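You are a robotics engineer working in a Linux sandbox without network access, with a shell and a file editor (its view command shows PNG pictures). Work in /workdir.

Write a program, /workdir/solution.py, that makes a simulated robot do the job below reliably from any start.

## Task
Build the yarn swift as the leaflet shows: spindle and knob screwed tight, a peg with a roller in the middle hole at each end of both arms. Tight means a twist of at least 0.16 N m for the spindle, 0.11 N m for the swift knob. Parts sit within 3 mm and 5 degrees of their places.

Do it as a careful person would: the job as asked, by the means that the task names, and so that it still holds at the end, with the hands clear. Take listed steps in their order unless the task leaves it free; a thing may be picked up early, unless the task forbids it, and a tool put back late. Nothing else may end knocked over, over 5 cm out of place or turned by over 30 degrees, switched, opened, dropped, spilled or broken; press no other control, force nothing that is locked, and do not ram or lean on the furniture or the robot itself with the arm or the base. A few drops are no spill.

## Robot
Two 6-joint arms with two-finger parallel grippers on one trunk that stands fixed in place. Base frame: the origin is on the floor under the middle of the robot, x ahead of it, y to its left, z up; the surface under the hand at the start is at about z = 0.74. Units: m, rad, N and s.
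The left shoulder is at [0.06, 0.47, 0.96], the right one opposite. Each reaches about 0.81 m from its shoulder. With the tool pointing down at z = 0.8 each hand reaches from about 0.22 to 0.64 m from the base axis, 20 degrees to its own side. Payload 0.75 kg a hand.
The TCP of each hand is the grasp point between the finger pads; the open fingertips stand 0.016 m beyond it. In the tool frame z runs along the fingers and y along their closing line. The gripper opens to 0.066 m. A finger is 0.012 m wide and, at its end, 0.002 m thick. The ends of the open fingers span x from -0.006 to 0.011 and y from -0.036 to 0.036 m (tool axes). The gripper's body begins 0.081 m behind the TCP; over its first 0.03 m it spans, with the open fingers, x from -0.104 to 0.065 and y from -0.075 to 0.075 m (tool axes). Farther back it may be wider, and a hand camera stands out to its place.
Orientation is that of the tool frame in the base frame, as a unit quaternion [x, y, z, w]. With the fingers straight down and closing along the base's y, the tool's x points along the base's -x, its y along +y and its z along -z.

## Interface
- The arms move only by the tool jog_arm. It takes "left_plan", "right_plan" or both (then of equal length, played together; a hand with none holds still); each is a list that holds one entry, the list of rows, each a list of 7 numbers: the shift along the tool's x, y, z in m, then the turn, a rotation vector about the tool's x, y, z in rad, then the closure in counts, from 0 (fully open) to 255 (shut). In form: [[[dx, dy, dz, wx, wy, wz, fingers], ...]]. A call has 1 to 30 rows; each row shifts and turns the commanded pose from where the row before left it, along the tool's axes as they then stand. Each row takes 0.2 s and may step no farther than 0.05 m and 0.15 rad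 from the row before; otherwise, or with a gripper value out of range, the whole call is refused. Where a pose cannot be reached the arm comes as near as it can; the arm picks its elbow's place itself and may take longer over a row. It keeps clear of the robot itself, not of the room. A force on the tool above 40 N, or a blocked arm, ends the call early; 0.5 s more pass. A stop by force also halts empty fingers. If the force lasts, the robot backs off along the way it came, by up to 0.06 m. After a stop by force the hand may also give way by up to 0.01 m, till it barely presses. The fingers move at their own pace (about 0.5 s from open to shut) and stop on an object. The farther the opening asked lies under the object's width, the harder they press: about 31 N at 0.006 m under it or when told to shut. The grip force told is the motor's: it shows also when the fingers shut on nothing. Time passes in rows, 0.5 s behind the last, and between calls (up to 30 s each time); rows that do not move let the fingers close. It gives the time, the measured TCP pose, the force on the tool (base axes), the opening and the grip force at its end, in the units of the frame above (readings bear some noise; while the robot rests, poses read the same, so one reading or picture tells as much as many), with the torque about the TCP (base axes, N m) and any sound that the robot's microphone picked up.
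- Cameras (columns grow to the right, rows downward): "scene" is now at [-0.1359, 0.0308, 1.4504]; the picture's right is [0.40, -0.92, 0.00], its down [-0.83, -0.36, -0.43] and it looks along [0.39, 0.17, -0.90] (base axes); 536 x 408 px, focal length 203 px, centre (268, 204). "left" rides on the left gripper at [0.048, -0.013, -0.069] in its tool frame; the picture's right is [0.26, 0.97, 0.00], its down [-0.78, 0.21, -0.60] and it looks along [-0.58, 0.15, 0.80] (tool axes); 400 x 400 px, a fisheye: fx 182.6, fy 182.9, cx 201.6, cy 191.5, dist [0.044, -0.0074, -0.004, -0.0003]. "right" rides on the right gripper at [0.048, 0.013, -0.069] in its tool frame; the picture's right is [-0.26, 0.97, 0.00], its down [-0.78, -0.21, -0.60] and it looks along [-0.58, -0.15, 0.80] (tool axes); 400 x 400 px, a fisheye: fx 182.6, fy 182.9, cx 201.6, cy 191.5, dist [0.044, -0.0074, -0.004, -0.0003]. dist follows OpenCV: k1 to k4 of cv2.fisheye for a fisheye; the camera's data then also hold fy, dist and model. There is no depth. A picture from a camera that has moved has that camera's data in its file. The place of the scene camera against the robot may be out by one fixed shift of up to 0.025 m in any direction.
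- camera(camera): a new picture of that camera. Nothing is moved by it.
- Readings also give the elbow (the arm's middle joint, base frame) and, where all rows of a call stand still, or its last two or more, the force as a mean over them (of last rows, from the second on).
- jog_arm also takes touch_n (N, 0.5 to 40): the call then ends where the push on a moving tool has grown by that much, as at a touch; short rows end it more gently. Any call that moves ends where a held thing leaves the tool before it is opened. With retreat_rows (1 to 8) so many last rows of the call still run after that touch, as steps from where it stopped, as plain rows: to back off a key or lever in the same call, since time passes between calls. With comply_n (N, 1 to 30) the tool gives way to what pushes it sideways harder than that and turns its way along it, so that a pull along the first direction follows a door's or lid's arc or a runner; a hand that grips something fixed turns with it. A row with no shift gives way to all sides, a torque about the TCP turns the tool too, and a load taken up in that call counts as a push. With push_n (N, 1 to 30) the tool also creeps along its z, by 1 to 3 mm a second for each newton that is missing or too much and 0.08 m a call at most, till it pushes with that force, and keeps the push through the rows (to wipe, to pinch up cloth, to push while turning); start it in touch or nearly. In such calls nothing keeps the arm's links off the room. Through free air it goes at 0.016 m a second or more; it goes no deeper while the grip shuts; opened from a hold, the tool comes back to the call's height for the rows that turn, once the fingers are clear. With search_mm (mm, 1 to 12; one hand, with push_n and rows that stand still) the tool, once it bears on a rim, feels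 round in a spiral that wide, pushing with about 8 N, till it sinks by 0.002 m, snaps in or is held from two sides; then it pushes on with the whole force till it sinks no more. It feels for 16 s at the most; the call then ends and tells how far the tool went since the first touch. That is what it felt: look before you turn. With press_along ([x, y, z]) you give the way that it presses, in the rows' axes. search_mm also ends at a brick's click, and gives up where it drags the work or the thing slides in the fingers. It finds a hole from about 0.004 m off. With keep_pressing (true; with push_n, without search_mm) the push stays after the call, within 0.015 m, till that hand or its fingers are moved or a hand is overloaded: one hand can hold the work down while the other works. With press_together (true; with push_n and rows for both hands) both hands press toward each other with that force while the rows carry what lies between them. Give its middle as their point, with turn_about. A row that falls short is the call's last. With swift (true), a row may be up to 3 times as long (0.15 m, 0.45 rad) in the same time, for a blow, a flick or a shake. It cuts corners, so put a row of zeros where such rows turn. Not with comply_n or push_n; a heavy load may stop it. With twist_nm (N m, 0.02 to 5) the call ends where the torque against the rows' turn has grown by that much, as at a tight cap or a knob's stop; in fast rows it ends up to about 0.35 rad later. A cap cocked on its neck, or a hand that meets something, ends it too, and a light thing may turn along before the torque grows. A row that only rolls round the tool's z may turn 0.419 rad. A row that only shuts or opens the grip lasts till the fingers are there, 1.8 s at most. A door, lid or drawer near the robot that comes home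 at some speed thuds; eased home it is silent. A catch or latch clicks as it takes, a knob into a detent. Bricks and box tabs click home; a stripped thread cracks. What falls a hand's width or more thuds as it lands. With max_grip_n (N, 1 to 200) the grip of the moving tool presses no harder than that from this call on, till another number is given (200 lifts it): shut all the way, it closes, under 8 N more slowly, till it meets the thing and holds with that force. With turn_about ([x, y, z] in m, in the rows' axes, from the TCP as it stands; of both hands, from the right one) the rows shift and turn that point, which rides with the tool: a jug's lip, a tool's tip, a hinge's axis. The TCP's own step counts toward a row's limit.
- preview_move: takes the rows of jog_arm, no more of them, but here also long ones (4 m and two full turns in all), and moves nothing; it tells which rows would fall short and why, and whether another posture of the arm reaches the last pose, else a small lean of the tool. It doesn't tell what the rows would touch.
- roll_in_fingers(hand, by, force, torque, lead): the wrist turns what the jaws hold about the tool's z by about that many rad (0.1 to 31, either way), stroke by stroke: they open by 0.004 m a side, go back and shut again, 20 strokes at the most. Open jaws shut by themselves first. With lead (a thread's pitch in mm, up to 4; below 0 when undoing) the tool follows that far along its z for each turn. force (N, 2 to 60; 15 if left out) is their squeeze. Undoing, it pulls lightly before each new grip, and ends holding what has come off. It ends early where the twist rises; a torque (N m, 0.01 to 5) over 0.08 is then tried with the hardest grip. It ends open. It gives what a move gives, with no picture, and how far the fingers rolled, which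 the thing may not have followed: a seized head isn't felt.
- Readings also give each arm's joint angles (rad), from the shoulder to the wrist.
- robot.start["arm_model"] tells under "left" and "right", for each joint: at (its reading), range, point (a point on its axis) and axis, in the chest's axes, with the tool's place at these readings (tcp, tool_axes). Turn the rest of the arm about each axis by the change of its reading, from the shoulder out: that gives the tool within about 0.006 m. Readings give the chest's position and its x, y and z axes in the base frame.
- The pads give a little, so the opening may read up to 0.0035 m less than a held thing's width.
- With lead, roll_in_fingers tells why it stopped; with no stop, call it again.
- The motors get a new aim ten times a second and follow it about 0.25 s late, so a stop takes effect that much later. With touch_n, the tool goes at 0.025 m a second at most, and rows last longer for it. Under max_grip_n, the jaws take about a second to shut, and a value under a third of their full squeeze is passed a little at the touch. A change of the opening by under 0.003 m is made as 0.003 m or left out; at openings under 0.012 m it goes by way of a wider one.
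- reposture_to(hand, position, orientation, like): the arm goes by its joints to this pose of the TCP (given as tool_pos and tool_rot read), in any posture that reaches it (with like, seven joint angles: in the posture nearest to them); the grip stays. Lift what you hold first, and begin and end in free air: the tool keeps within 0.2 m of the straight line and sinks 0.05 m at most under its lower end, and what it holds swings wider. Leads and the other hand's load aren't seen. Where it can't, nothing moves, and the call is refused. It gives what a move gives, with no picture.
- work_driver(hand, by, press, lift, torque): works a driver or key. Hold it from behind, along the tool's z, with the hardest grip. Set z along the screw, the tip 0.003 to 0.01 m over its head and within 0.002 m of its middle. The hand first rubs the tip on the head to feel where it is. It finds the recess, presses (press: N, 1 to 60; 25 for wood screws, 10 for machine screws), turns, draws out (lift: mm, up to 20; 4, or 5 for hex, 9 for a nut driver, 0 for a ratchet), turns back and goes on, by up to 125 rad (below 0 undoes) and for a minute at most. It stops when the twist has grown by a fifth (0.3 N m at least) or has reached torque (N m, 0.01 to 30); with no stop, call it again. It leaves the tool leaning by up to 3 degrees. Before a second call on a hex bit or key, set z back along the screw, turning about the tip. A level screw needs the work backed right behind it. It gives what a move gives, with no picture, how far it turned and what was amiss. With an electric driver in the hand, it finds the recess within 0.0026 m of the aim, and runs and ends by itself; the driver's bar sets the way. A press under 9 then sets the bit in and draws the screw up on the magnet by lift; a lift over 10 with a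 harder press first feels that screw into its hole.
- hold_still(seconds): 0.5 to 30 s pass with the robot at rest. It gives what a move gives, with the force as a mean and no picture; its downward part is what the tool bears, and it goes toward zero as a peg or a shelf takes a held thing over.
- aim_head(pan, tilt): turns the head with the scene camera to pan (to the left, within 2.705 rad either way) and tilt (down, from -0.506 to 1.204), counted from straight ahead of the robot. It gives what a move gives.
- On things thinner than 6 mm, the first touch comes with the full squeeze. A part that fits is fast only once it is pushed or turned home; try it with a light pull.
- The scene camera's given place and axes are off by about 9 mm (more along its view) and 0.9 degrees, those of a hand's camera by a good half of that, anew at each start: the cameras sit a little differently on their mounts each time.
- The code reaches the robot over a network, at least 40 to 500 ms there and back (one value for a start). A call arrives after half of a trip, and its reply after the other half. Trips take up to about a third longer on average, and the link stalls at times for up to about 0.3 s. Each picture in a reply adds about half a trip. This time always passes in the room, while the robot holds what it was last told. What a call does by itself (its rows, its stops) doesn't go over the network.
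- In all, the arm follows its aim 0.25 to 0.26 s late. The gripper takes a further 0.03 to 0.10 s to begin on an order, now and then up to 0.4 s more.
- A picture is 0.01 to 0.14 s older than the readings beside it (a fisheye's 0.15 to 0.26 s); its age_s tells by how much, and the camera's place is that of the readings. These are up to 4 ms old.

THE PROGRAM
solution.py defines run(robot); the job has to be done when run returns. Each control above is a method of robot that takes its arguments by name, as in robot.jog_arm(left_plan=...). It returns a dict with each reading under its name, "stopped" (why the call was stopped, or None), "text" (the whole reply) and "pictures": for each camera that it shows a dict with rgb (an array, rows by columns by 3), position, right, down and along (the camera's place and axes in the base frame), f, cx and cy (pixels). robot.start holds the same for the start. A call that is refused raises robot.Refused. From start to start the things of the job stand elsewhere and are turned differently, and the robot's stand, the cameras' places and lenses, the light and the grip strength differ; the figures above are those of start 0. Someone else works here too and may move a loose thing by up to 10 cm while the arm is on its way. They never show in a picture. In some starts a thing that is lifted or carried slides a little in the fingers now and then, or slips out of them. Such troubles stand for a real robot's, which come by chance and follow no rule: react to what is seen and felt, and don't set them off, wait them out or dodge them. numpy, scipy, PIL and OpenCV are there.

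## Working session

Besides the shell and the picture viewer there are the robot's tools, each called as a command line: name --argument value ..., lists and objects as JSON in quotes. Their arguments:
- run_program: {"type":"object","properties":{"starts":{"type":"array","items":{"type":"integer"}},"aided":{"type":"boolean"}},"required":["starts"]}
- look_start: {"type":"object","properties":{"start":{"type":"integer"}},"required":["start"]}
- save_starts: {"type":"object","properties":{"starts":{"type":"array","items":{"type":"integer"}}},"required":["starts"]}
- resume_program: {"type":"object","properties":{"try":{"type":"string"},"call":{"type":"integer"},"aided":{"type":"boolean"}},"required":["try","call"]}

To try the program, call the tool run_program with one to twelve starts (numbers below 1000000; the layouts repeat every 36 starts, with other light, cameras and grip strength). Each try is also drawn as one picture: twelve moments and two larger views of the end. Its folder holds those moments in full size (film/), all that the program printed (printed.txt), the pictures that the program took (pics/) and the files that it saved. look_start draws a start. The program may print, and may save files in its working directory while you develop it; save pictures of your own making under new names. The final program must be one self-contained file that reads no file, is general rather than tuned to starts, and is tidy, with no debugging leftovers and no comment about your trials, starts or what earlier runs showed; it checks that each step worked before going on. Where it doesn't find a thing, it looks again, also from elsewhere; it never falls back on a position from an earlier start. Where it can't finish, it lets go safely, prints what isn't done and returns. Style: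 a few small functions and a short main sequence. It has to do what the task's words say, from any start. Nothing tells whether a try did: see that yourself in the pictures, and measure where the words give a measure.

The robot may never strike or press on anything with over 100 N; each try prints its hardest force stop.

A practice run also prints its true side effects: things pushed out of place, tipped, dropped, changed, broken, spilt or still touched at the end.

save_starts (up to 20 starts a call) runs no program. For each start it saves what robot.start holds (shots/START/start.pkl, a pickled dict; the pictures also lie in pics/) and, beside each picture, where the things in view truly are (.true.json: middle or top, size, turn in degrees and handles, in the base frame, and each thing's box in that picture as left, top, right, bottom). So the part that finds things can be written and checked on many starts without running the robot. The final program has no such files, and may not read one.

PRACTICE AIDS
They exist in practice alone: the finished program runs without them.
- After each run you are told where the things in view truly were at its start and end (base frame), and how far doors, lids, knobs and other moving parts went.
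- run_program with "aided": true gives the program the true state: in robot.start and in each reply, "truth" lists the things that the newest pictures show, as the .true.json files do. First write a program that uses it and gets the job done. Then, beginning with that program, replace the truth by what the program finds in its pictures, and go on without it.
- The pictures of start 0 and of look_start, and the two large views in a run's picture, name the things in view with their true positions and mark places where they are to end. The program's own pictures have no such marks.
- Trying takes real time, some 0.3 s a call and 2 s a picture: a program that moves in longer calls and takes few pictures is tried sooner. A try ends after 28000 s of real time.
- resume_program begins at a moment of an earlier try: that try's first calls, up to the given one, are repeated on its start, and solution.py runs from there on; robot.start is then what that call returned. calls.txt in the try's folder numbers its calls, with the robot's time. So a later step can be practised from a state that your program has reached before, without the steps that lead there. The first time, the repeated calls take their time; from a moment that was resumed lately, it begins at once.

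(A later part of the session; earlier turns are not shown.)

```bash
cd /workdir && cat src/c_vision.py src/d_filter.py
```

```text
# ---------------------------------------------------------------- pictures

TINT = np.eye(3) - 1 / 6  # counts a change of hue twice as much as one of brightness
SHADOW = .82  # the table's brightness right beside a thing


class View:
    """A picture of a fisheye hand camera."""

    def __init__(self, picture, camera, screens):
        self.image = cv2.GaussianBlur(picture["rgb"].astype(np.float32), (0, 0), .6)
        self.camera, self.screens = camera, screens
        self.focal = np.array([picture["f"], picture["fy"]])
        self.middle = np.array([picture["cx"], picture["cy"]])
        self.angles = np.linspace(0, 1.45, 500)
        self.radii = self.angles * np.polyval([*picture["dist"][::-1], 1], self.angles ** 2)

    def project(self, points):
        p = apply(inv(self.camera.pose), points)
        r = np.hypot(p[..., 0], p[..., 1]) + 1e-12
        scale = np.interp(np.arctan2(r, p[..., 2]), self.angles, self.radii) / r
        return self.middle + self.focal * p[..., :2] * scale[..., None]

    def rays(self, pixels):
        p = (pixels - self.middle) / self.focal
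        r = norm(p, axis=-1, keepdims=True) + 1e-12
        angle, pose = np.interp(r, self.radii, self.angles), self.camera.pose
        return pose[:3, 3], np.concatenate([np.sin(angle) * p / r, np.cos(angle)], -1) @ pose[:3, :3].T

    def on_plane(self, pixels, z):
        eye, rays = self.rays(pixels)
        return eye + rays * (z - eye[2]) / np.minimum(rays[..., 2:], -.01)

    def sample(self, pixels):
        return cv2.remap(self.image, pixels.astype(np.float32), None, cv2.INTER_LINEAR)

    def inside(self, pixels):
        return norm(pixels - self.middle, axis=-1) < 186


def enter(planes, eye, rays):
    """Where rays enter a convex body: whether, how far from the eye and through which face."""
    slope = planes[:, :3] @ rays.T
    reach = -(planes[:, :3] @ eye + planes[:, 3])[:, None] / (slope + 1e-15)
    front = np.where(slope < 0, reach, -9)
    near, far = front.max(0), np.where(slope < 0, 9, reach).min(0)
    return (near < far) & (far > 0), near, front


def cast(view, pixels, bodies):
    """What these pixels should show: depth, number of the body (-1: the table) and colour."""
    eye, rays = view.rays(pixels)
    depth, owner, colour = np.full(len(rays), 9.), np.full(len(rays), -1), np.ones_like(rays)
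    for number, body in enumerate(bodies):
        pose = body.pose
        start, along = (eye - pose[:3, 3]) @ pose[:3, :3], rays @ pose[:3, :3]
        some = np.flatnonzero(enter(body.bounds, start, along)[0])
        for solid in body.solids[::-1]:  # its bores come first, and take their rays from the rest
            if not len(some):
                break
            if isinstance(solid, Bore):
                reach = (solid.ends[:, 2:] - start[2]) / along[some, 2]
                hit = norm(start + reach[1, :, None] * along[some] - solid.ends[1], axis=1) < solid.radius + .1 * MM
                hit &= along[some, 2] < 0
                near, up, tested, some = reach[0], np.ones(len(some)), some, some[~hit]
            else:
                hit, near, front = enter(solid.planes, start, along[some])
                up, tested = (solid.planes[:, :3] @ pose[2, :3])[front.argmax(0)].clip(-.4, 1), some
            hit &= (near < depth[tested]) & (near > 0)
            depth[tested[hit]], owner[tested[hit]] = near[hit], number
            colour[tested[hit]] = np.outer(solid.colour[3] + (1 - solid.colour[3]) * up[hit], solid.colour[:3])
    return depth, owner, colour


EDGE = np.dtype([("local", float, 3), ("point", float, 3), ("step", float, 3), ("owner", int), ("long", bool),
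                 ("shiny", bool), ("pixel", float, 2), ("normal", float, 2), ("mean", float, 3),
                 ("contrast", float, 3), ("weight", float)])


def contours(body, number, eye):
    """The points on a body's rims and creases that face the eye."""
    pose, found = body.pose, []
    for solid in body.solids:
        points, steps, one, other = solid.edges.transpose(1, 0, 2)
        sight = (eye - pose[:3, 3]) @ pose[:3, :3] - points
        sees_one, sees_other = (sight * one).sum(1) > 0, (sight * other).sum(1) > 0
        keep = (sees_one != sees_other) | sees_one & ((one * other).sum(1) < .8)
        edges = np.zeros(keep.sum(), EDGE)
        edges["local"], edges["long"] = points[keep], solid.long[keep]
        edges["point"], edges["step"] = apply(pose, points[keep]), steps[keep] @ pose[:3, :3].T
        edges["owner"], edges["shiny"] = number, solid.shiny
        found.append(edges)
    return np.concatenate(found)


def outline(view, bodies, others):
    """The edges of these bodies that the picture should show, with the contrast across each."""
    eye = view.camera.pose[:3, 3]
    edges = np.concatenate([contours(body, number, eye) for number, body in enumerate(bodies)])
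    edges["pixel"] = view.project(edges["point"])
    tangent = view.project(edges["point"] + edges["step"]) - edges["pixel"]
    edges["normal"] = unit(tangent[:, ::-1] * [-1, 1])
    spaced = np.diff(np.cumsum(norm(tangent, axis=1).clip(0, 2)) // 2, prepend=0) > 0
    edges = edges[spaced & view.inside(edges["pixel"])]
    across = edges["pixel"] + np.array([0, .9, -.9, 2.3, -2.3])[:, None, None] * edges["normal"]
    free = (cast(view, np.vstack(across[[0, 3, 4]]), view.screens)[1].reshape(3, -1) < 0).all(0)
    edges, across = edges[free], across[:, free]
    depth, owner, colour = cast(view, np.vstack(across), [*bodies, *others])
    colour[owner < 0] = SHADOW
    depth, owner, colour = depth.reshape(5, -1), owner.reshape(5, -1), colour.reshape(5, -1, 3)
    edges["mean"] = colour[1:].mean(0)
    edges["contrast"] = (colour[1::2] - colour[2::2]).mean(0) / edges["mean"] @ TINT
    size = norm(edges["contrast"], axis=1)
    clutter = norm((colour[1:3] - colour[3:]) / edges["mean"] @ TINT, axis=2).sum(0)
    edges["weight"] = np.where(edges["shiny"], .5, (size / .4).clip(0, 1) ** 2 * size / (size + 1.5 * clutter + 1e-6))
    plain = depth[0] > norm(edges["point"] - eye, axis=1) - .7 * MM
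    return edges[plain & (owner[1:3] == edges["owner"]).any(0) & (edges["weight"] > .15)]


def likeness(edges, difference):
    """How strongly, and how well (0 to 1), colour differences across edges agree with those expected."""
    seen = difference / edges["mean"] @ TINT
    size = np.sqrt(np.einsum("...k,...k", seen, seen)) + 1e-6
    strength = np.where(edges["shiny"], size, np.einsum("...k,...k", seen, unit(edges["contrast"])))
    enough = np.where(edges["shiny"], .25, .5 * norm(edges["contrast"], axis=1))
    return strength, (strength / enough).clip(0, 1) * (strength / size) ** 2


def match(view, edges, pixels, reach):
    """Looks across each edge for its place in the picture; gives those places and how good they are."""
    offsets = np.arange(-reach - 1.5, reach + 1.6, .5)
    profile = view.sample(pixels + offsets[:, None, None] * edges["normal"])
    strength, good = likeness(edges, profile[4:] - profile[:-4])
    before, here, after, offsets = strength[:-2], strength[1:-1], strength[2:], offsets[3:-3]
    good = good[1:-1] * (here >= before) * (here > after)
    merit = good * np.exp(-.5 * (offsets[:, None] / reach) ** 2) * (1 + .1 * here.clip(0, 2))
    best = merit.argmax(0), np.arange(len(edges))
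    fine = .25 * ((before - after) / np.minimum(before - 2 * here + after, -1e-6))[best].clip(-1, 1)
    return pixels + (offsets[best[0]] + fine)[:, None] * edges["normal"], good[best] * (good[best] > .2)


def search(view, edges, guesses):
    """Anneals random guesses (body, guess, step) toward the steps that lay the edges best on the picture."""
    def moved(some, steps):
        steps = steps[some["owner"]].swapaxes(0, 1)
        return view.project(some["point"] + steps[..., :3] + np.cross(steps[..., 3:], some["point"]))

    some = np.concatenate([kind[::len(kind) // 50 + 1] for kind in (edges[edges["long"]], edges[~edges["long"]])])
    doubt = np.std(moved(some, guesses[:, :50]) - some["pixel"])
    best, scale, count = np.zeros_like(guesses[:, :1]), 1., guesses.shape[1]
    while doubt * scale > 1.2:
        guesses = np.roll(guesses, 7, axis=1)
        steps = np.concatenate([best, best[:, np.arange(count) % best.shape[1]] + scale * guesses], 1)
        pixels, width = moved(some, steps), np.clip(doubt * scale / 2.5, 1.5, 4) * some["normal"]
        good = likeness(some, view.sample(pixels + width) - view.sample(pixels - width))[1]
        merit = good @ some["weight"] / some["weight"].sum()
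        merit -= .006 * ((pixels - some["pixel"]) ** 2).mean((1, 2)) / doubt ** 2
        best, scale = steps[:, np.argsort(-merit)[:12]], scale * .5
    return moved(edges, best[:, :1])[0]


def slopes(view, edges):
    """How far each edge moves along its normal, in pixels, for a step about the origin."""
    pixels = view.project(edges["point"] + np.vstack([np.zeros(3), 1e-5 * np.eye(3)])[:, None])
    slope = ((pixels[1:] - pixels[0]) * edges["normal"]).sum(2).T / 1e-5
    return pixels[0], np.c_[slope, np.cross(edges["point"], slope)]


def share_found(edges, found):
    """The share of a body's edges that were found; its ends count apart from its long sides."""
    weight = edges["weight"] * ~edges["shiny"]
    kinds = [weight * kind for kind in (edges["long"], ~edges["long"]) if weight @ kind > 10] or [weight]
    return min(kind @ found / max(kind.sum(), 1e-6) for kind in kinds)


# ---------------------------------------------------------------- the filter

ON_TABLE = spread(1, 1, .02, .01, .01, 1)


class Node:
    """A pose, relative to a parent, that the filter estimates."""

    def __init__(self, world, parent, local, doubt):
        self.world, self.parent, self.local = world, parent, local
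        self.block = slice(len(world.cov), len(world.cov) + len(doubt))
        world.cov = np.pad(world.cov, (0, len(doubt)))
        world.cov[self.block, self.block] = np.diag(doubt ** 2)
        world.nodes.append(self)

    @property
    def pose(self):
        return self.parent.pose @ self.local if self.parent else self.local

    def corrected(self, local, step):
        return nudge(local, step)

    def lever(self):
        """The step of this pose, about the origin, for a change of each of the filter's numbers."""
        lever = self.parent.lever() if self.parent else np.zeros((6, len(self.world.cov)))
        lever[:, self.block] = about(self.pose[:3, 3], self.parent.pose[:3, :3] if self.parent else np.eye(3))
        return lever


class Part(Node, Body):
    """A thing on the table (no parent), in a hand or in the swift."""

    def __init__(self, world, kind):
        Node.__init__(self, world, None, np.eye(4), ON_TABLE)
        Body.__init__(self, SHAPES[kind])
        self.kind, self.known, self.loose = kind, False, False
        self.shown = self.found = 0.0

    @property
    def centre(self):
        return apply(self.pose, (self.low + self.high) / 2)

    def put(self, parent, pose, doubt, pivot=None):
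        """Forgets the old estimate and starts from this pose in the base frame."""
        self.parent, self.local, self.known = parent, inv(parent.pose) @ pose if parent else pose, True
        self.world.cov[self.block] = self.world.cov[:, self.block] = 0
        self.loosen(doubt, pivot)

    def loosen(self, doubt, pivot=None):
        """Allows for a shift of this size, and a turn about the pivot, in the parent's axes."""
        lever = np.eye(6) if pivot is None else about(pivot - self.local[:3, 3])
        self.world.cov[self.block, self.block] += lever * doubt ** 2 @ lever.T
        self.loose = True

    def family(self):
        return [self] + [part for child in self.world.parts if child.parent is self for part in child.family()]


class Fixture(Body):
    """Solids that ride on a hand."""

    def __init__(self, arm, solids):
        super().__init__(solids)
        self.arm, self.lever = arm, arm.lever

    @property
    def pose(self):
        return self.arm.pose


class World:
    """All estimated poses and their covariance."""

    def __init__(self):
        self.nodes, self.cov, self.random = [], np.zeros((0, 0)), np.random.default_rng(0)
        self.parts = [Part(self, kind) for kind in [*SHAPES, *[PEG, ROLLER] * 3]]
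        self.arms, self.backdrop = [], TABLE

    def known(self, but=()):
        return [part for part in self.parts if part.known and part not in but]

    def all(self, kind):
        return [part for part in self.parts if part.kind == kind]

    def fit(self, view, bodies, needed=.45):
        """Corrects the estimate by the outlines of these bodies; gives those that the picture confirms."""
        before, others = [node.local for node in self.nodes], self.known(but=bodies)
        levers = np.array([body.lever() for body in bodies]) - view.camera.lever()
        change, trusted = np.zeros(len(self.cov)), np.ones(len(bodies), bool)

        def residuals():
            poses = np.array([body.pose for body in bodies])[edges["owner"]]
            edges["point"] = np.einsum("nij,nj->ni", poses[:, :3, :3], edges["local"]) + poses[:, :3, 3]
            pixels, slope = slopes(view, edges)
            return ((places - pixels) * edges["normal"]).sum(1), slope

        def solve(slack):
            miss, slope = residuals()
            weight = good * edges["weight"] * ~edges["shiny"] / (1 + (miss / slack) ** 2) / .8 ** 2
            information, pull = np.zeros_like(self.cov), np.zeros_like(change)
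            for number in np.flatnonzero(trusted):
                own = edges["owner"] == number
                weighed = levers[number].T @ (slope[own].T * weight[own])
                information += weighed @ slope[own] @ levers[number]
                pull += weighed @ miss[own]
            cov = np.linalg.solve(np.eye(len(change)) + self.cov @ information, self.cov)
            change[:] = cov @ (pull + information @ change)
            for node, local in zip(self.nodes, before):
                node.local = node.corrected(local, change[node.block])
            return (cov + cov.T) / 2

        edges = outline(view, bodies, others)
        for body in bodies:
            body.shown = body.found = 0.0
        if len(edges) < 8:
            return []
        values, vectors = np.linalg.eigh(self.cov)
        draws = vectors * np.sqrt(values.clip(0)) @ self.random.standard_normal((len(values), 500))
        start = search(view, edges, 1.3 * (levers @ draws).swapaxes(1, 2))
        for reach in (4, 3, 2):
            if reach < 4 and len(again := outline(view, bodies, others)) >= 8:
                edges, start = again, again["pixel"]
            places, good = match(view, edges, start, reach)
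            solve(99 if reach == 4 else reach / 3)
            solve(reach / 4)
        found = (abs(residuals()[0]) < 1) * (good / .6).clip(0, 1)
        for number, body in enumerate(bodies):
            own = edges["owner"] == number
            body.shown, body.found = edges["weight"][own] @ ~edges["shiny"][own], share_found(edges[own], found[own])
            trusted[number] = body.shown > 8 and body.found > needed
        self.cov = solve(.5)
        note(view, edges, found)  #dev
        return list(itertools.compress(bodies, trusted))

    def follow(self, view):
        """Fits the parts that should lie still, then one by one those that may have moved."""
        loose = [part for part in self.known() if part.loose]
        firm = self.known(but=[member for part in loose for member in part.family()])
        seen = self.fit(view, firm) if firm else []
        for part in loose:
            if not any(part in other.family()[1:] for other in loose):
                seen += self.fit(view, part.family())
        for part in seen:
            part.loosen(.08 * ON_TABLE)
            part.loose = False
        return seen
```

```bash
cd /workdir && cat src/e_arm.py src/f_plan.py
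```

```text
# ---------------------------------------------------------------- the arms

LOWEST = np.array([-3.0, -1.78, .36, -1.9, .12, -2.95])
HIGHEST = np.array([3.0, 1.20, 2.75, 1.9, 2.15, 2.95])
LAG = np.array([4.5, 0, 7, 3, 3, 5]) * 1e-3  # rad by which friction keeps each joint short of its aim
LIFT_LAG = np.array([0, .024, 0, 0, 0, 0])  # and so much more for each metre of reach
RUN_UP = np.array([24, 40, 30, 24, 26, 32]) * 1e-3  # rad that bring each joint to a steady slide
STIFFNESS = np.array([170, 200, 220, 30, 80, 10])  # N m / rad
WOBBLE = spread(1.2, 1.2, .8, .25, .25, .6)  # the part of the tool's error that changes from pose to pose
WIDE = .066


def shoulder(side):
    return np.array([.06, .47 * side, .96])


def forward(side, joints):
    """The tool's pose, and its step for a turn of each joint."""
    links = ((0, 0, 0), (.0595, 0, .3), (0, 0, .3), (0, 0, 0), (0, 0, 0), (0, 0, .1998))
    T, axes, pivots = frame(shoulder(side)), [], []
    for angle, axis, link in zip(np.moveaxis(joints, -1, 0), (-side * Z, Y, Y, -side * Z, Y, -side * Z), links):
        T = T @ turned(axis, angle)
        axes.append(T[..., :3, :3] @ axis)
        pivots.append(T[..., :3, 3])
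        T = T @ frame(link)
    return T, np.moveaxis(np.concatenate([np.cross(axes, T[..., :3, 3] - np.array(pivots)), axes], -1), 0, -1)


def backward(side, T):
    """The joint angles for a pose of the tool, whether or not the joints go so far."""
    x, y, z = np.moveaxis(T[..., :3, 3] - .1998 * T[..., :3, 2] - shoulder(side), -1, 0)
    upper, crook = np.hypot(.0595, .3), np.arctan2(.0595, .3)
    bend = np.arccos(np.clip((x * x + y * y + z * z - upper ** 2 - .09) / (.6 * upper), -1, 1))
    swing = np.arctan2(y, x)
    lean = np.arctan2(np.hypot(x, y), z) - np.arctan2(.3 * np.sin(bend), upper + .3 * np.cos(bend))
    M = np.moveaxis(turned(Y, -lean - bend) @ turned(Z, -swing) @ T, (-2, -1), (0, 1))
    return np.stack([-side * swing, lean - crook, bend + crook, -side * np.arctan2(M[1, 2], M[0, 2]),
                     np.arccos(np.clip(M[2, 2], -1, 1)), -side * np.arctan2(M[2, 1], -M[2, 0])], -1)


def leeway(joints):
    """How far the nearest joint is from its limit."""
    return np.minimum(joints - LOWEST, HIGHEST - joints).min(-1)


class Arm(Node):
    """One arm with its camera. Its pose is the true one: the reading plus the estimated errors.

    These are the wobble (6), the joints' offsets (6) and sag (3), and the shoulder's shift (3).
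    """

    def __init__(self, world, robot, name):
        super().__init__(world, None, np.zeros(18), np.r_[WOBBLE, .02, .015, .015, .05, .03, .03, [.02] * 3, [.005] * 3])
        self.robot, self.name, self.side = robot, name, 1 if name == "left" else -1
        self.take_in(robot.start)
        self.aim, self.closure, self.looked_at = self.reading, 0, self.joints
        self.aim_known, self.sag, self.lead = False, np.array([0, -.007, -.011, 0, 0, 0]), np.zeros(6)
        picture = robot.start["pictures"][name]
        axes = Rotation.from_matrix(np.array([picture[key] for key in ("right", "down", "along")]).T).as_matrix()
        mount = inv(self.reading) @ frame(picture["position"], axes)
        self.camera = Node(world, self, mount, spread(4, 4, 5, .3, .3, .3))
        self.table_colour = np.array([130., 148, 162])
        world.arms.append(self)

    def errors(self, joints):
        steps = forward(self.side, joints)[1]
        same = np.broadcast_to(np.eye(6), steps.shape)
        return np.concatenate([same, steps, (steps * steps[..., 2:3, :])[..., [1, 2, 4]], same[..., :3]], -1)

    @property
    def load(self):
        return next((part for part in self.world.parts if part.parent is self), None)

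    @property
    def pose(self):
        return nudge(self.reading, self.effect @ self.local)

    def corrected(self, local, step):
        return local + step

    def lever(self):
        lever = np.zeros((6, len(self.world.cov)))
        lever[:, self.block] = about(self.pose[:3, 3]) @ self.effect
        return lever

    def pose_at(self, joints):
        return nudge(forward(self.side, joints)[0], self.errors(joints) @ self.local)

    def joints_for(self, pose):
        """The joint readings at which the tool truly has this pose."""
        joints = backward(self.side, pose)
        for _ in range(2):
            joints = backward(self.side, nudge(pose, -self.errors(joints) @ self.local))
        return joints

    def take_in(self, reply):
        turn = Rotation.from_quat(reply[self.name + "_tool_rot"]).as_matrix()
        self.reading = frame(reply[self.name + "_tool_pos"], turn)
        self.joints = backward(self.side, self.reading)
        self.effect = self.errors(self.joints)
        self.opening = reply[self.name + "_grip_width"]
        self.force = np.array(reply[self.name + "_contact_force"])
        return reply

    def call(self, control, **how):
        """Uses one of the robot's own routines, which leave it aiming about where it is."""
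        reply = self.take_in(getattr(self.robot, control)(hand=self.name, **how))
        self.aim, self.aim_known = self.reading, False
        return reply

    def send(self, aims, **how):
        """Commands these poses, a row each, and keeps track of where the robot is aiming."""
        for first in range(0, len(aims), 30):
            poses = [self.aim, *aims[first:first + 30]]
            rows = [[*gap(np.eye(4), inv(a) @ b).tolist(), self.closure] for a, b in zip(poses, poses[1:])]
            reply = self.take_in(self.robot.jog_arm(**{self.name + "_plan": [rows]}, **how))
            self.aim = poses[-1]
            if reply["stopped"]:
                self.aim, self.aim_known = self.reading, False
                raise Trouble(reply["stopped"])
        return reply

    def regain_aim(self):
        """Tells the robot, in free air, to aim just where it is thought to."""
        if not self.aim_known:
            joints = self.joints.clip(LOWEST + .1, HIGHEST - .1)
            pose = forward(self.side, joints)[0]
            self.call("reposture_to", position=pose[:3, 3].tolist(), like=np.insert(joints, 2, 0).tolist(),
                      orientation=Rotation.from_matrix(pose[:3, :3]).as_quat().tolist())
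            self.aim, self.aim_known = pose, True

    def run(self, way, push=0, **how):
        """Goes through these joint angles, aiming off by what sag, friction and a downward push will take."""
        aims, levers = [self.aim], -forward(self.side, way)[1][:, 2]
        for row, (last, joints, lever) in enumerate(zip([self.joints, *way], way, levers), 1):
            bent = lever * push * min(row / 3, 1) / STIFFNESS
            self.lead = np.clip(self.lead + 2 * (joints - last), -LAG - 2 * LIFT_LAG * lever, LAG)
            self.lead[1] *= push <= 0
            aim = np.clip(joints + self.sag + self.lead + bent, LOWEST, HIGHEST)
            aims += list(between(aims[-1], forward(self.side, aim)[0], .048))
        return self.send(aims[1:], **how)

    def line(self, pose, pace=.02):
        """Moves straight to a pose, by at most pace a row."""
        return self.run(self.joints_for(between(self.pose, pose, pace)))

    def approach(self, pose, trust=.7):
        """Comes down on a pose in free air, always in the same way, and learns from what is amiss."""
        joints, above = self.joints_for(raised(pose, [0, .005]))
        run_up = RUN_UP * np.where([0, 1, 1, 0, 1, 0], np.sign(above - joints), [1, 0, 0, -1, 0, 1])
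        self.run(joints + np.outer([1, 1, .8, .6, .45, .3, .15, 0], run_up))
        say('approach', mm(gap(pose, self.pose)))  #dev
        self.sag += trust * np.clip(joints - self.joints, -.02, .02)

    def grip(self, opening, **how):
        self.closure = int(np.clip(round(255 * (1 - opening / WIDE)), 0, 255))
        return self.send([self.aim], **how)

    def picture(self):
        """Takes a picture and scales its colours to those of the table."""
        kept = np.exp(-.02 - norm(self.joints - self.looked_at) / .8)
        wobble, cov = slice(self.block.start, self.block.start + 6), self.world.cov
        self.local, self.looked_at = self.local * np.r_[[kept] * 6, [1] * 12], self.joints
        cov[wobble] *= kept
        cov[:, wobble] *= kept
        cov[wobble, wobble] += np.diag((1 - kept ** 2) * WOBBLE ** 2 + spread(0, 0, 0, .1, .1, .4) ** 2)
        hand = Fixture(self, fingers(self.opening) + knuckles(self.opening))
        view = View(self.robot.camera(camera=self.name)["pictures"][self.name], self.camera, [PLATE, hand])
        pixels = np.mgrid[10:400:12, 10:300:12].reshape(2, -1).T
        x, y, _ = view.on_plane(pixels, TABLE).T
        bare = view.inside(pixels) & (.2 < x) & (x < .65) & (-.35 < y) & (y < .85)
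        bare &= cast(view, pixels, view.screens + self.world.known())[1] < 0
        if bare.sum() > 20:
            self.table_colour = np.median(view.sample(pixels[None, bare])[0], 0)
        view.image /= self.table_colour.astype(np.float32)
        return view

    def look(self):
        """Takes a picture and corrects the estimate by it; gives the parts that it confirms."""
        self.view = self.picture()
        return self.world.follow(self.view)

    def find_camera(self):
        """Finds how the camera sits on the hand from the outlines of the fingers."""
        for opening in (WIDE, .04, .02):
            self.grip(opening)
            view = self.picture()
            view.screens = [Fixture(self, knuckles(self.opening) + [box((-60, 20), (-99, 99), (-70, -42), "finger", step=999)])]
            self.world.fit(view, [Fixture(self, fingers(self.opening))], needed=.25)
        self.grip(WIDE)


# ---------------------------------------------------------------- room to move

CELL, CORNER, GRID = 2 * MM, np.array([-.1, -.9]), (1050, 550)
DOWN = turned(Y, np.pi)


def cells(points):
    return ((points[..., :2] - CORNER) / CELL).round().astype(int).clip(0, np.array(GRID[::-1]) - 1)


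def disc(radius):
    return cv2.getStructuringElement(cv2.MORPH_ELLIPSE, (2 * round(radius / CELL) + 1,) * 2)


def heights_of(bodies):
    """A map of how high these bodies stand."""
    heights = np.full(GRID, TABLE, np.float32)
    solids = [apply(body.pose, solid.corners) for body in bodies for solid in body.solids]
    for corners in sorted(solids, key=lambda corners: corners[:, 2].max()):
        cv2.fillConvexPoly(heights, cv2.convexHull(cells(corners).astype(np.int32)), corners[:, 2].max())
    return heights


class Relief:
    """The heights of all that stands in the way of a hand."""

    def __init__(self, world, but=()):
        self.widened = {0: np.maximum(world.backdrop, heights_of([PLATE, MOUNTS, *world.known(but)]))}

    def room(self, points, margin):
        """How far the lowest of these points is above all that stands within the margin."""
        if margin not in self.widened:
            self.widened[margin] = cv2.dilate(self.widened[0], disc(margin))
        column, row = np.moveaxis(cells(points), -1, 0)
        return (points[..., 2] - self.widened[margin][row, column]).min(-1)


def lattice(low, high, spacing):
    counts = np.ceil(np.subtract(high, low) / spacing).astype(int) + 1
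    return np.array(list(itertools.product(*map(np.linspace, low, high, counts))))


def finger_points(opening):
    ends = np.array([solid.corners for solid in fingers(opening)]).reshape(2, 2, 2, 2, 3)
    along, across = np.array([0, .06, .13, .2, .3, .42, .55, .7, .85, 1, 1.15]), np.linspace(0, 1, 5)
    return np.einsum("ai,bj,faybk->fyijk", [1 - along, along], [1 - across, across], ends).reshape(-1, 3)


HOUSING = np.vstack([lattice((-104, -75, -81), (65, 75, -81), 22), lattice((-104, -75, -150), (65, 75, -115), 45),
                     lattice((35, -28, -66), (62, 28, -66), 28), lattice((-45, -45, -240), (45, 45, -190), 45)]) * MM


def travel(arm, goal):
    """Takes the hand up, over all that is in the way, and down to a pose."""
    load, start = arm.load, arm.pose
    relief, points = Relief(arm.world, but=[load]), np.vstack([HOUSING, finger_points(arm.opening)[::4]])
    if load:
        points = np.vstack([points, apply(load.local, lattice(load.low, load.high, .03))])
    for level, bow in itertools.product(np.arange(.78, 1.1, .02), (0, -.06, .06, -.12)):
        tops = [raised(pose, max(0, level - pose[2, 3])) for pose in (start, goal)]
        first, last = arm.joints_for(np.array(tops)).clip(LOWEST, HIGHEST)
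        middle = backward(arm.side, frame(bow * X) @ forward(arm.side, (first + last) / 2)[0])
        share = np.linspace(0, 1, int(max(abs(last - first).max() / .12, norm(gap(*tops)[:3]) / .03)) + 2)[:, None]
        across = (first + share * (last - first) + share * (1 - share) * (4 * middle - 2 * (first + last))).clip(LOWEST, HIGHEST)
        if relief.room(apply(arm.pose_at(across), points), .02).min() > .018:
            up, down = between(start, tops[0], .025), between(tops[1], goal, .025)
            return arm.run(np.vstack([arm.joints_for(up), across[1:], arm.joints_for(down)]).clip(LOWEST, HIGHEST))
    raise Trouble("no free way for the hand")


# ---------------------------------------------------------------- choosing grasps

# Where the pads take a part (along its length, and height), how far the fingertips go beyond, and its width there.
HOLDS = {kind: np.array(hold) * MM for kind, hold in {
    **dict.fromkeys(BARS, (28, 10, 5, 28)), SPINDLE: (0, 26, 6, 28), SLEEVE: (0, 10, 6, 26), THRUST: (0, 5, 4, 44),
    WASHER: (0, 5, 4, 26), KNOB: (0, 9, 6, 34), PEG: (0, 58, 7, 10), ROLLER: (0, 49, 9, 32)}.items()}
TIP = np.array([3.5, 0, 16.9]) * MM
PITCHES = np.array([0, *[sign * angle for angle in (10, 20, 28, 35, 45, 55, 65, 78, 90, 102, 115, 125, 135, 150, 165)
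                         for sign in (1, -1)], 180]) * DEG
NEVER = 1e3


def twins(part, pose):
    """The poses in which the part looks and fits the same."""
    if part.kind in BARS:
        return pose @ turned(Z, [0, np.pi])
    level = np.arctan2(pose[2, 1], pose[2, 0]) if abs(pose[2, 2]) < .7 else 0
    poses = pose @ turned(Z, level + np.arange(24) * 15 * DEG)
    return poses if part.kind in (SPINDLE, KNOB) else np.vstack([poses, poses @ raised(DOWN, part.high[2])])


def tool_on(part, poses, pitch):
    """The tool's poses for holding a part, drawn back so that the fingertips clear the table."""
    along, height, bite, width = HOLDS[part.kind]
    tools = poses @ frame((along, 0, height)) @ turned(Y, pitch) @ DOWN @ frame(bite * Z - TIP)
    tips = np.vstack([solid.corners[:4] for solid in fingers(width + 10 * MM)])
    low = (TABLE + MM - apply(tools, tips)[..., 2].min(-1)) / np.maximum(-tools[..., 2, 2], .1)
    return tools @ frame(np.multiply.outer(low.clip(0, bite), -Z))


def strain(arm, tools, opening, relief):
    """How awkward these poses of the tool are: tilted, near a joint's limit or close to things."""
    cost, some = np.full(tools.shape[:-2], NEVER), tools[..., 2, 2] < -.3
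    some[some] = leeway(backward(arm.side, tools[some])) > -.1
    if some.any():
        tools = tools[some]
        joints = arm.joints_for(tools)
        tips, housing = apply(tools, finger_points(opening)), apply(tools, HOUSING)
        free = np.minimum(leeway(joints), (joints[:, 2] - LOWEST[2]) / 2.5)
        possible = (free > .06) & (relief.room(tips, 2 * MM) > 0) & (relief.room(housing, 10 * MM) > 3 * MM)
        cost[some] = np.where(possible, 2 * np.arccos(-tools[:, 2, 2].clip(-1, 1)) ** 2 + 4 * (.3 - free).clip(0)
                              + .03 * joints[:, 5] ** 2 + .6 * (relief.room(tips, 6 * MM) < 0)
                              + .3 * (relief.room(tips, 10 * MM) < 0) + .6 * (relief.room(housing, .02) < .012), NEVER)
    return cost


def holds(part, pose, relief):
    """The strain of holding a part in this pose, for each arm, pitch of the fingers and twin pose."""
    tools = tool_on(part, twins(part, pose), PITCHES[:, None])
    return np.array([strain(arm, tools, HOLDS[part.kind][3] + 14 * MM, relief) for arm in part.world.arms])


def resting(part, spot, yaw=0., lying=False):
    """The pose of a part that stands or lies on the table with its middle over this spot."""
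    pose = turned(Z, yaw) @ turned(Y, (98 if part.kind == SPINDLE else 90) * DEG * lying)
    corners = apply(pose, np.vstack([solid.corners for solid in part.solids]))
    return frame([*(spot[:2] - apply(pose, (part.low + part.high) / 2)[:2]), TABLE - corners[:, 2].min()]) @ pose


def free_spots(relief, radius, wanted, count):
    """Bare places on the table, well apart, that make wanted(places) smallest."""
    spots = lattice((.24, -.45, TABLE), (.56, .6, TABLE), .01)
    space = cv2.distanceTransform((relief.widened[0] < TABLE + MM).astype(np.uint8), cv2.DIST_L2, 5) * CELL
    space = space[tuple(cells(spots).T[::-1])] - radius
    cost, found = wanted(spots) + 4 * (.04 - space).clip(0) + NEVER * (space < .012), []
    while len(found) < count and cost.min() < NEVER:
        found.append(spots[cost.argmin()])
        cost[norm(spots - found[-1], axis=1) < .07] = NEVER
    return found


def route(part, goal, upright=False):
    """The easiest way to bring a part to a goal, if need be setting it down to change hand or grasp.

    Gives the strain and the first leg: the arm, the tool's pose on the part and where to set it down (None: the goal).
    """
    relief = Relief(part.world, but=[part])
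    first, last = holds(part, part.pose, relief), holds(part, goal, relief).min(2) + NEVER * upright * (PITCHES != 0)
    stops, ends = [None], [last]
    if (first.min(2) + last).min() > 2 and part.kind not in BARS:
        lying = part.pose[2, 2] < .7
        for middle in ((.33, 0), (.36, .45), (.36, -.3))[:3 if lying else 1]:
            for spot in free_spots(relief, norm(part.high - part.low) / 2 if lying else part.high[0],
                                   lambda spots: norm((spots[:, :2] - middle) * [.5, 1], axis=1), 2 if lying else 5):
                stops += [resting(part, spot)] * (part.kind not in (SPINDLE, PEG))
                stops += [resting(part, spot, yaw, True) for yaw in np.arange(8 * lying) * np.pi / 4]
        ends += [holds(part, stop, relief).min(2) + .7 for stop in stops[1:]]
    ends = np.array(ends)
    onward = np.r_[0, [NEVER] * (len(ends) - 1)]
    for _ in range(2):
        onward = np.minimum(onward, ((ends[:, None] + ends).min((2, 3)) + onward).min(1))
    total = first + (ends + onward[:, None, None])[..., None]
    stop, arm, pitch, twin = np.unravel_index(total.argmin(), total.shape)
    grasp = inv(part.pose) @ tool_on(part, twins(part, part.pose)[twin], PITCHES[pitch])
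    say('route', part.kind, total.min(), 'stop', stop, part.world.arms[arm].name, 'pitch', PITCHES[pitch] / DEG)  #dev
    return total.min(), part.world.arms[arm], grasp, stops[stop]
```

```bash
cd /workdir && cat src/h_skills.py; echo ------; cat dev/x0.py; echo ------; cat dev/harness.py; echo -----; cat dev/mk.sh dev/lg dev/lib.py dev/ed.py dev/ov.py
```

```text
# ---------------------------------------------------------------- handling a part

IN_FINGERS = spread(.5, .1, .5, .15, 1, .2)  # how far a held part may shift between two looks


class Seat:
    """Where a part belongs on another one, or on the table; entry is the height at which they first meet."""

    def __init__(self, parent, local, entry=0.):
        self.parent, self.local, self.entry = parent, local, entry * MM

    pose = Node.pose


def facing(arm, point, yaw=0., tilt=0.):
    """A pose with the fingers down, tilted away from the shoulder."""
    away = heading(point - shoulder(arm.side))
    return frame(point) @ turned(Z, away) @ turned(Y, -tilt * DEG) @ turned(Z, yaw * DEG - away) @ DOWN


def park(arm):
    rest = facing(arm, np.array([.38, .12 + .48 * arm.side, .97]))
    if norm(gap(arm.pose, rest)[:3]) > .05:
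        travel(arm, rest)


def go(arm, pose):
    """Clears the other hand away and moves this one to a pose in free air."""
    park(next(other for other in arm.world.arms if other is not arm))
    travel(arm, pose)
    arm.regain_aim()


def top_of(part):
    return max(apply(part.pose, solid.corners)[:, 2].max() for solid in part.solids)


def see(arm, part):
    if part not in arm.look():
        raise Trouble(f"the {part.kind} is not where it was thought to be")


def reach_for(arm, part, grasp):
    """Brings the open fingers down around a part."""
    over = min(top_of(part) - apply(part.pose @ grasp, TIP)[2], .035) + .012
    go(arm, raised(part.pose @ grasp, over + .04))
    arm.grip(HOLDS[part.kind][3] + 16 * MM)
    see(arm, part)
    for trust in (1, .5):
        arm.approach(raised(part.pose @ grasp, over), trust)
    see(arm, part)
    for _ in range(4):
        arm.line(part.pose @ grasp, .005)
        miss = apply(inv(arm.pose) @ part.pose @ grasp, TIP) - TIP
        say('at grasp', miss / MM)  #dev
        if (abs(miss) < np.array([1.5, 2, 1.2]) * MM).all():
            break


def take(arm, part, grasp):
    """Grips a part and lifts it clear."""
    reach_for(arm, part, grasp)
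    arm.grip(0)
    say('GRIP', part.kind, arm.opening / MM)  #dev
    off_centre = apply(inv(arm.pose) @ part.pose, HOLDS[part.kind][1] * Z if part.kind == SPINDLE else (part.low + part.high) / 2)[1]
    part.put(arm, frame(-off_centre * arm.pose[:3, 1]) @ part.pose, spread(1.2, .4, 1.2, .4, 1.5, .6), TIP)
    arm.line(raised(arm.pose, .035), .005)
    see(arm, part)


def line_up(arm, part, seat):
    """Holds the part just over its seat; gives the function for its exact place there."""
    options = twins(part, seat.pose)
    cost = strain(arm, options @ inv(part.local), arm.opening + 12 * MM, Relief(arm.world, but=[part]))
    if cost.min() >= NEVER:
        raise Trouble(f"the {part.kind} cannot be put in place as it is held")
    twin = inv(seat.pose) @ options[cost.argmin()]

    def tool():
        return seat.pose @ twin @ inv(part.local)

    go(arm, raised(tool(), seat.entry + .035))
    for attempt in range(7):
        part.loosen(IN_FINGERS * (3 if attempt == 0 else 1), TIP)
        see(arm, part)
        miss = gap(seat.pose, part.pose @ inv(twin))
        say('LINE UP', mm(miss))  #dev
        if attempt > 1 and norm(miss[:2]) < (.5 + .12 * attempt) * MM or attempt and not seat.parent:
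            break
        arm.approach(raised(tool(), seat.entry + (.012 if attempt == 0 else .004)), 1 / min(attempt + 1, 3))
    return tool()


def sink(arm, part, tool, push):
    """Lowers the held part until the tool has this pose, feeling around wherever it catches."""
    def height():
        return apply(arm.pose, TIP)[2] - apply(tool, TIP)[2]

    caught = 0
    while caught < 4:
        before = height()
        aim = raised(tool, max(before - 9 * MM, -MM))
        if caught:
            turns = np.arange(1, 25) * np.pi / 4
            radius = np.sin(turns / 6) * (1 + caught) * MM
            stir = np.c_[np.cos(turns), np.sin(turns), np.zeros((24, 3)), 8 * np.sin(turns * .6)] * radius[:, None]
            arm.run(arm.joints_for(nudge(raised(tool, before), stir)), push)
        else:
            arm.line(aim, .003)
        say('sink', caught, height() / MM, mm(gap(tool, arm.pose)), arm.force)  #dev
        if height() < 1.2 * MM:
            arm.run(arm.joints_for(np.array([tool] * 3)), push)
            say('pushed', height() / MM, mm(gap(tool, arm.pose)), arm.force)  #dev
            return True
        caught = caught + 1 if before - height() < 3 * MM else 0
    return False


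def let_go(arm, part, parent):
    """Opens the fingers and draws the hand up."""
    arm.line(arm.pose)
    part.put(parent, part.pose, spread(1, 1, 1, 1, 1, 1))
    arm.grip(arm.opening + 14 * MM)
    arm.line(raised(arm.pose, .04), .01)


------
def truth(kind):
    say('TRUTH',[(t['name'],t['centre'],t['yaw'],t['tilt']) for t in (DEV.truth if isinstance(DEV.truth,list) else sum(DEV.truth.values(),[])) if t['name'] in kind])
def begin(robot):
    world=World(); L,R=Arm(world,robot,'left'),Arm(world,robot,'right'); from_truth(world)
    for A in(R,L): A.regain_aim(); park(A)
    for A in(R,L): A.find_camera(); A.look()
    return world,L,R
def shake(world):
    for p in world.known():
        if p.kind==BASE: p.loosen(ON_TABLE*1.5)
def carry(part,seat,push=5,upright=False,keep=False):
    while 1:
        c,arm,grasp,stop=route(part,seat.pose,upright); assert c<NEVER
        take(arm,part,grasp); truth([part.kind]); s=seat if stop is None else Seat(None,stop)
        tool=line_up(arm,part,s); truth([part.kind,BASE]); checkpoint(part.world,'lined up '+part.kind)
        ok=sink(arm,part,tool,push if stop is None else 2); say('SUNK',ok)
        if stop is None and keep: return arm
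        if stop is None: shake(part.world)
        let_go(arm,part,s.parent); arm.look(); say('PLACED',part.kind,mm(gap(s.pose,part.pose))); truth([part.kind,BASE])
        if stop is None: checkpoint(part.world,'done '+part.kind); return arm
def resume(robot,path):
    world=restore('/workdir/runs/'+path,robot)
    for A in world.arms: A.take_in(robot.start)
    return (world,*world.arms)
def at(z,yaw=0,x=0): return frame([x*MM,0,z*MM])@turned(Z,yaw*DEG)
------

# ================================================================ development harness
import pickle, os, time, sys, traceback
np.set_printoptions(precision=1, suppress=True, linewidth=200)
class DEV: out=None; n=0; t=0; rgb=None; pic=0; notes=[]; truth={}; save=True; view=None
def say(*a):
    if DEV.out is None: DEV.out=open('log.txt','w')
    print('[%d %.0f]'%(DEV.n,DEV.t),*[round(float(x),3) if isinstance(x,(float,np.floating)) else x for x in a],file=DEV.out,flush=True)
def note(view,edges,found):
    if not DEV.save: return
    if DEV.view is not view: DEV.view=view; DEV.notes=[]
    DEV.notes.append((view.project(edges['point']),found)); k=3
    im=cv2.resize(((DEV.rgb/255.)**.8*255).astype(np.uint8)[:330,:,::-1],None,fx=k,fy=k,interpolation=cv2.INTER_CUBIC)
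    for P,F in DEV.notes:
        for p,f in zip(np.round((P+.5)*k-.5).astype(int).tolist(),F): cv2.circle(im,p,1,(0,255,0) if f>.4 else (0,0,255),-1)
    os.makedirs('o',exist_ok=True); cv2.imwrite('o/%04d.jpg'%DEV.pic,im,[cv2.IMWRITE_JPEG_QUALITY,85])
class Logged:
    def __init__(s,robot):
        s._r=robot; s.start=robot.start; s.Refused=robot.Refused; s._f=open('log.pkl','wb'); s._keep('start',{},robot.start)
    def _keep(s,name,kw,r):
        DEV.t=r.get('t',DEV.t); r=dict(r)
        if name=='camera':
            c=kw['camera']; DEV.rgb=r['pictures'][c]['rgb']; DEV.pic=DEV.n
            r['pictures']={c:{**r['pictures'][c],'rgb':cv2.imencode('.png',DEV.rgb)[1]}}
        if r.get('truth'): DEV.truth=r['truth']
        pickle.dump((name,kw,r),s._f); s._f.flush()
    def __getattr__(s,name):
        if name.startswith('_'): raise AttributeError(name)
        def call(**kw):
            r=getattr(s._r,name)(**kw); DEV.n+=1; s._keep(name,kw,r)
            more={k:v for k,v in kw.items() if not k.endswith('_plan')}
            extra=[l for l in r['text'].split('\n') if l and not l.startswith(('left_','right_','chest','head','t:','left joints','right joints','stopped'))]
            if name!='camera' and (more or extra or r['stopped']): say('CALL',name,more,r['stopped'],' | '.join(extra)[:500])
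            return r
        return call
    def __reduce__(s): return (str,('robot',))
def mm(step): return np.r_[step[:3]/MM,step[3:]/DEG]
class Pick(pickle.Pickler):
    def persistent_id(s,o):
        if isinstance(o,Logged): return 'robot'
        if isinstance(o,type) and globals().get(o.__name__) is o and o.__module__==__name__: return 'class:'+o.__name__
        if isinstance(o,View): return 'none'
        if isinstance(o,list):
            for k,v in SHAPES.items():
                if v is o: return 'shape:'+k
class Unpick(pickle.Unpickler):
    def persistent_load(s,p):
        return s.robot if p=='robot' else None if p=='none' else globals()[p[6:]] if p[:5]=='class' else SHAPES[p[6:]]
def checkpoint(state,label=''):
    os.makedirs('c',exist_ok=True); say('CHECKPOINT',label)
    with open('c/%04d.pkl'%DEV.n,'wb') as f: Pick(f,1).dump(state)
def restore(path,robot):
    u=Unpick(open(path,'rb')); u.robot=robot; DEV.n=int(path[-8:-4]); return u.load()
def true_pose(t):
    if t['tilt']>45:
        R=rot(Z*t['yaw']*DEG)@rot(X*t['tilt']*DEG)
    else: R=rot(Z*t['yaw']*DEG)
    return frame(np.array(t['centre'])-R[:,2]*t['size'][2]/2,R)
def start_number(): return int(os.getcwd().split('start')[-1].split('_')[0])
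def from_truth(world):
    ts=pickle.load(open('/workdir/dev/allt.pkl','rb'))[start_number()%36]
    for t in ts:
        p=next((p for p in world.all(t['name']) if not p.known),None)
        if p: p.put(None,true_pose(t),spread(2,2,.5,.5,.5,5) if p.kind==SPINDLE else ON_TABLE*.5); p.loose=p.kind==SPINDLE
    t=sorted([t for t in ts if t['name']==PEG],key=lambda t:t['centre'][1])[2]
    world.all(RACK)[0].put(None,frame([*t['centre'][:2],TABLE],rot(Z*t['yaw']*DEG)),ON_TABLE)
    K={0:(.2,-.085),2:(.238,-.257),3:(.26,-.06),6:(.251,-.217),8:(.214,-.04)}
    if start_number()%36 in K: world.all(KNOB)[0].put(None,frame([*K[start_number()%36],TABLE]),ON_TABLE)
def report(world): say('SEEN',' '.join('%s:%.0f/%.2f'%(p.kind.split()[-1] if p.kind not in(PALE,RED,THRUST) else p.kind.split()[0],p.shown,p.found) for p in world.known() if p.shown>8))
_look=Arm.look
def look(self):
    t=time.process_time(); r=_look(self); report(self.world); say('  wobble',mm(self.local[:6]),'cpu',time.process_time()-t); return r
Arm.look=look
-----
#!/bin/bash
# dev build: sources + harness + given experiment
cd /workdir; (echo "import os; os.environ['OPENBLAS_NUM_THREADS']='1'"; cat src/*.py dev/harness.py "$@") > solution.py; python3 -c "import ast;ast.parse(open('solution.py').read())"
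#!/bin/bash
# lg run start [grep -v pattern] 
d=/workdir/runs/$(printf %03d $1)_start$2; grep -v "wobble\|reposture_to\|${3:-SEEN}" $d/log.txt | cut -c1-${W:-220}; tail -n 6 $d/printed.txt
import os; os.environ['OPENBLAS_NUM_THREADS']='1'
import glob,sys
sys.path.insert(0,'/workdir/dev')
from cam import readlog
for f in sorted(glob.glob('/workdir/src/*.py'))+['/workdir/dev/harness.py']: exec(compile(open(f).read(),f,'exec'))
os.path.exists('/workdir/view/a.png') and os.remove('/workdir/view/a.png')
def path(p): return p if p[0]=='/' else '/workdir/'+p if '/' in p else __import__('glob').glob('/workdir/src/%s*'%p)[0]
def sub(p,a,b,n=1):
    p=path(p); s=open(p).read(); assert s.count(a)==n,(s.count(a),a); open(p,'w').write(s.replace(a,b))
def span(p,a,b,new):
    p=path(p); s=open(p).read(); i=s.index(a); j=s.index(b,i+1) if b else len(s); open(p,'w').write(s[:i]+new+s[j:])
import sys,glob,cv2,numpy as np
# ov.py run cols width n n n ... [crop x0,y0,x1,y1 in source px]
d,cols,w=sys.argv[1],int(sys.argv[2]),int(sys.argv[3]); ims=[]; crop=None
import os; os.path.exists('view/a.png') and os.remove('view/a.png')
d=(glob.glob('runs/'+d) or [d])[0]
for n in sys.argv[4:]:
    if ',' in n: crop=[3*int(x) for x in n.split(',')]; continue
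    im=cv2.imread('%s/o/%04d.jpg'%(d,int(n)))
    if crop: im=im[crop[1]:crop[3],crop[0]:crop[2]]
    im=cv2.resize(im,(w,w*im.shape[0]//im.shape[1]),interpolation=cv2.INTER_AREA); cv2.putText(im,n,(4,22),0,.8,(0,255,255),2); ims.append(im)
while len(ims)%cols: ims.append(ims[0]*0)
cv2.imwrite('view/a.png',np.vstack([np.hstack(ims[i:i+cols]) for i in range(0,len(ims),cols)]))
```

```bash
cd /workdir && ls; ls runs | tail -30; ls view dev start0/pics; sed -n '/^def at(/,$p' solution.py; ls runs/014_start7 runs/020_start7
```

```text
dev
pics
runs
shots
solution.py
src
start0
view
002_start1
004_start0
005_start0
006_start0
007_start0
007_start2
007_start3
007_start6
008_start0
008_start2
008_start3
008_start6
008_start7
008_start8
009_start0
010_start0
011_start0
011_start36
011_start72
012_start0
012_start36
013_start7
014_start7
015_start7
016_start7
017_start7
018_start7
019_start7
020_start7
dev:
allt.pkl
armfit.py
armrows.pkl
base0.py
base1.py
bundle.pkl
bundle.py
cam.py
colfit.py
core0.py
ed.py
finger.py
fitted.pkl
fitted.txt
harness.py
jfit.py
k0.py
lg
lib.py
maps.py
mk.sh
mont.py
mounts.pkl
ov.py
parts0.py
stats.py
x0.py

start0/pics:
000_left.json
000_left.png
000_right.json
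000_right.png
000_scene.json
000_scene.png

view:
all0.png
all1.png
all2.png
left.png
map0.png
map1.png
right.png
def at(z,yaw=0,x=0): return frame([x*MM,0,z*MM])@turned(Z,yaw*DEG)
def run(robot):
    robot=Logged(robot); world,L,R=resume(robot,'017_start7/c/0253.pkl'); P={p.kind:p for p in world.parts}; S=P[SPINDLE]; B=P[BASE]; F=P[FOOT]
    R.sag=np.array([0, -.007, -.011, 0, 0, 0])
    def tool(q5,x=3.5):
        p=apply(S.pose,.021*Z); T=frame(p)@turned(Z,heading(p-shoulder(1))+np.asarray(q5))@DOWN@frame([-x*MM,0,-TIP[2]]); return T
    def show(l,r):
        t=np.mean([r['left_ft_torque'][2]]+[robot.hold_still(seconds=.5)['left_ft_torque'][2] for _ in range(3)])
        y=[t['yaw'] for t in DEV.truth if t['name'] in(SPINDLE,BASE)]; say(l,'lag',round(1000*(backward(1,L.aim)[5]-L.joints[5])),'T',r['left_ft_torque'][2],t,y[0],y[1]-y[0],'F',L.force,'z',round(L.pose[2,3]*1000,1))
    L.grip(.045); L.run(L.joints_for(tool(np.linspace(0,1.6,14))))
    G=tool_on(F,F.pose@turned(Z,np.pi)@frame(.085*X),38*DEG); say(G[:3,3]*1000,R.joints_for(G))
    travel(R,raised(G,.06)); R.look(); R.approach(raised(G,.03),1); R.look(); R.line(G,.005); R.grip(0); R.run(np.array([R.joints]*3),8); say(R.opening*1000,R.force)
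    checkpoint(world)
    for g,ds in ((0,(.1,.2,.3,.2,.1,0)),(1,(0,-.05,-.1,-.2,-.4,-.6)),(1,(0,.1,.2,.3,.4,.5,.55,.6,.65,.7,.75,.8,.85,.9)),(1,(0,.05,.1,.15,.2,.3,.4,.5)),(1,(0,-.03,-.06,-.1,-.2,-.3,-.4,-.5,-.7))):
        L.grip(.045); B.loosen(ON_TABLE); L.look()
        for k in(1,.5): L.approach(raised(tool(1.8),.002),k)
        L.line(tool(1.8))
        if g: L.grip(0,max_grip_n=200)
        T=L.pose; last=0; say('--',R.force)
        for d in ds:
            show(d,L.run(L.joints_for(T@frame(TIP)@turned(Z,np.linspace(last,d,4)[1:])@frame(-TIP)))); last=d
    L.grip(.05); L.line(raised(L.pose,.09))
runs/014_start7:
c
calls.txt
film
film.png
log.pkl
log.txt
o
pics
printed.txt
solution.py

runs/020_start7:
c
calls.txt
film
film.png
log.pkl
log.txt
o
pics
printed.txt
solution.py
```

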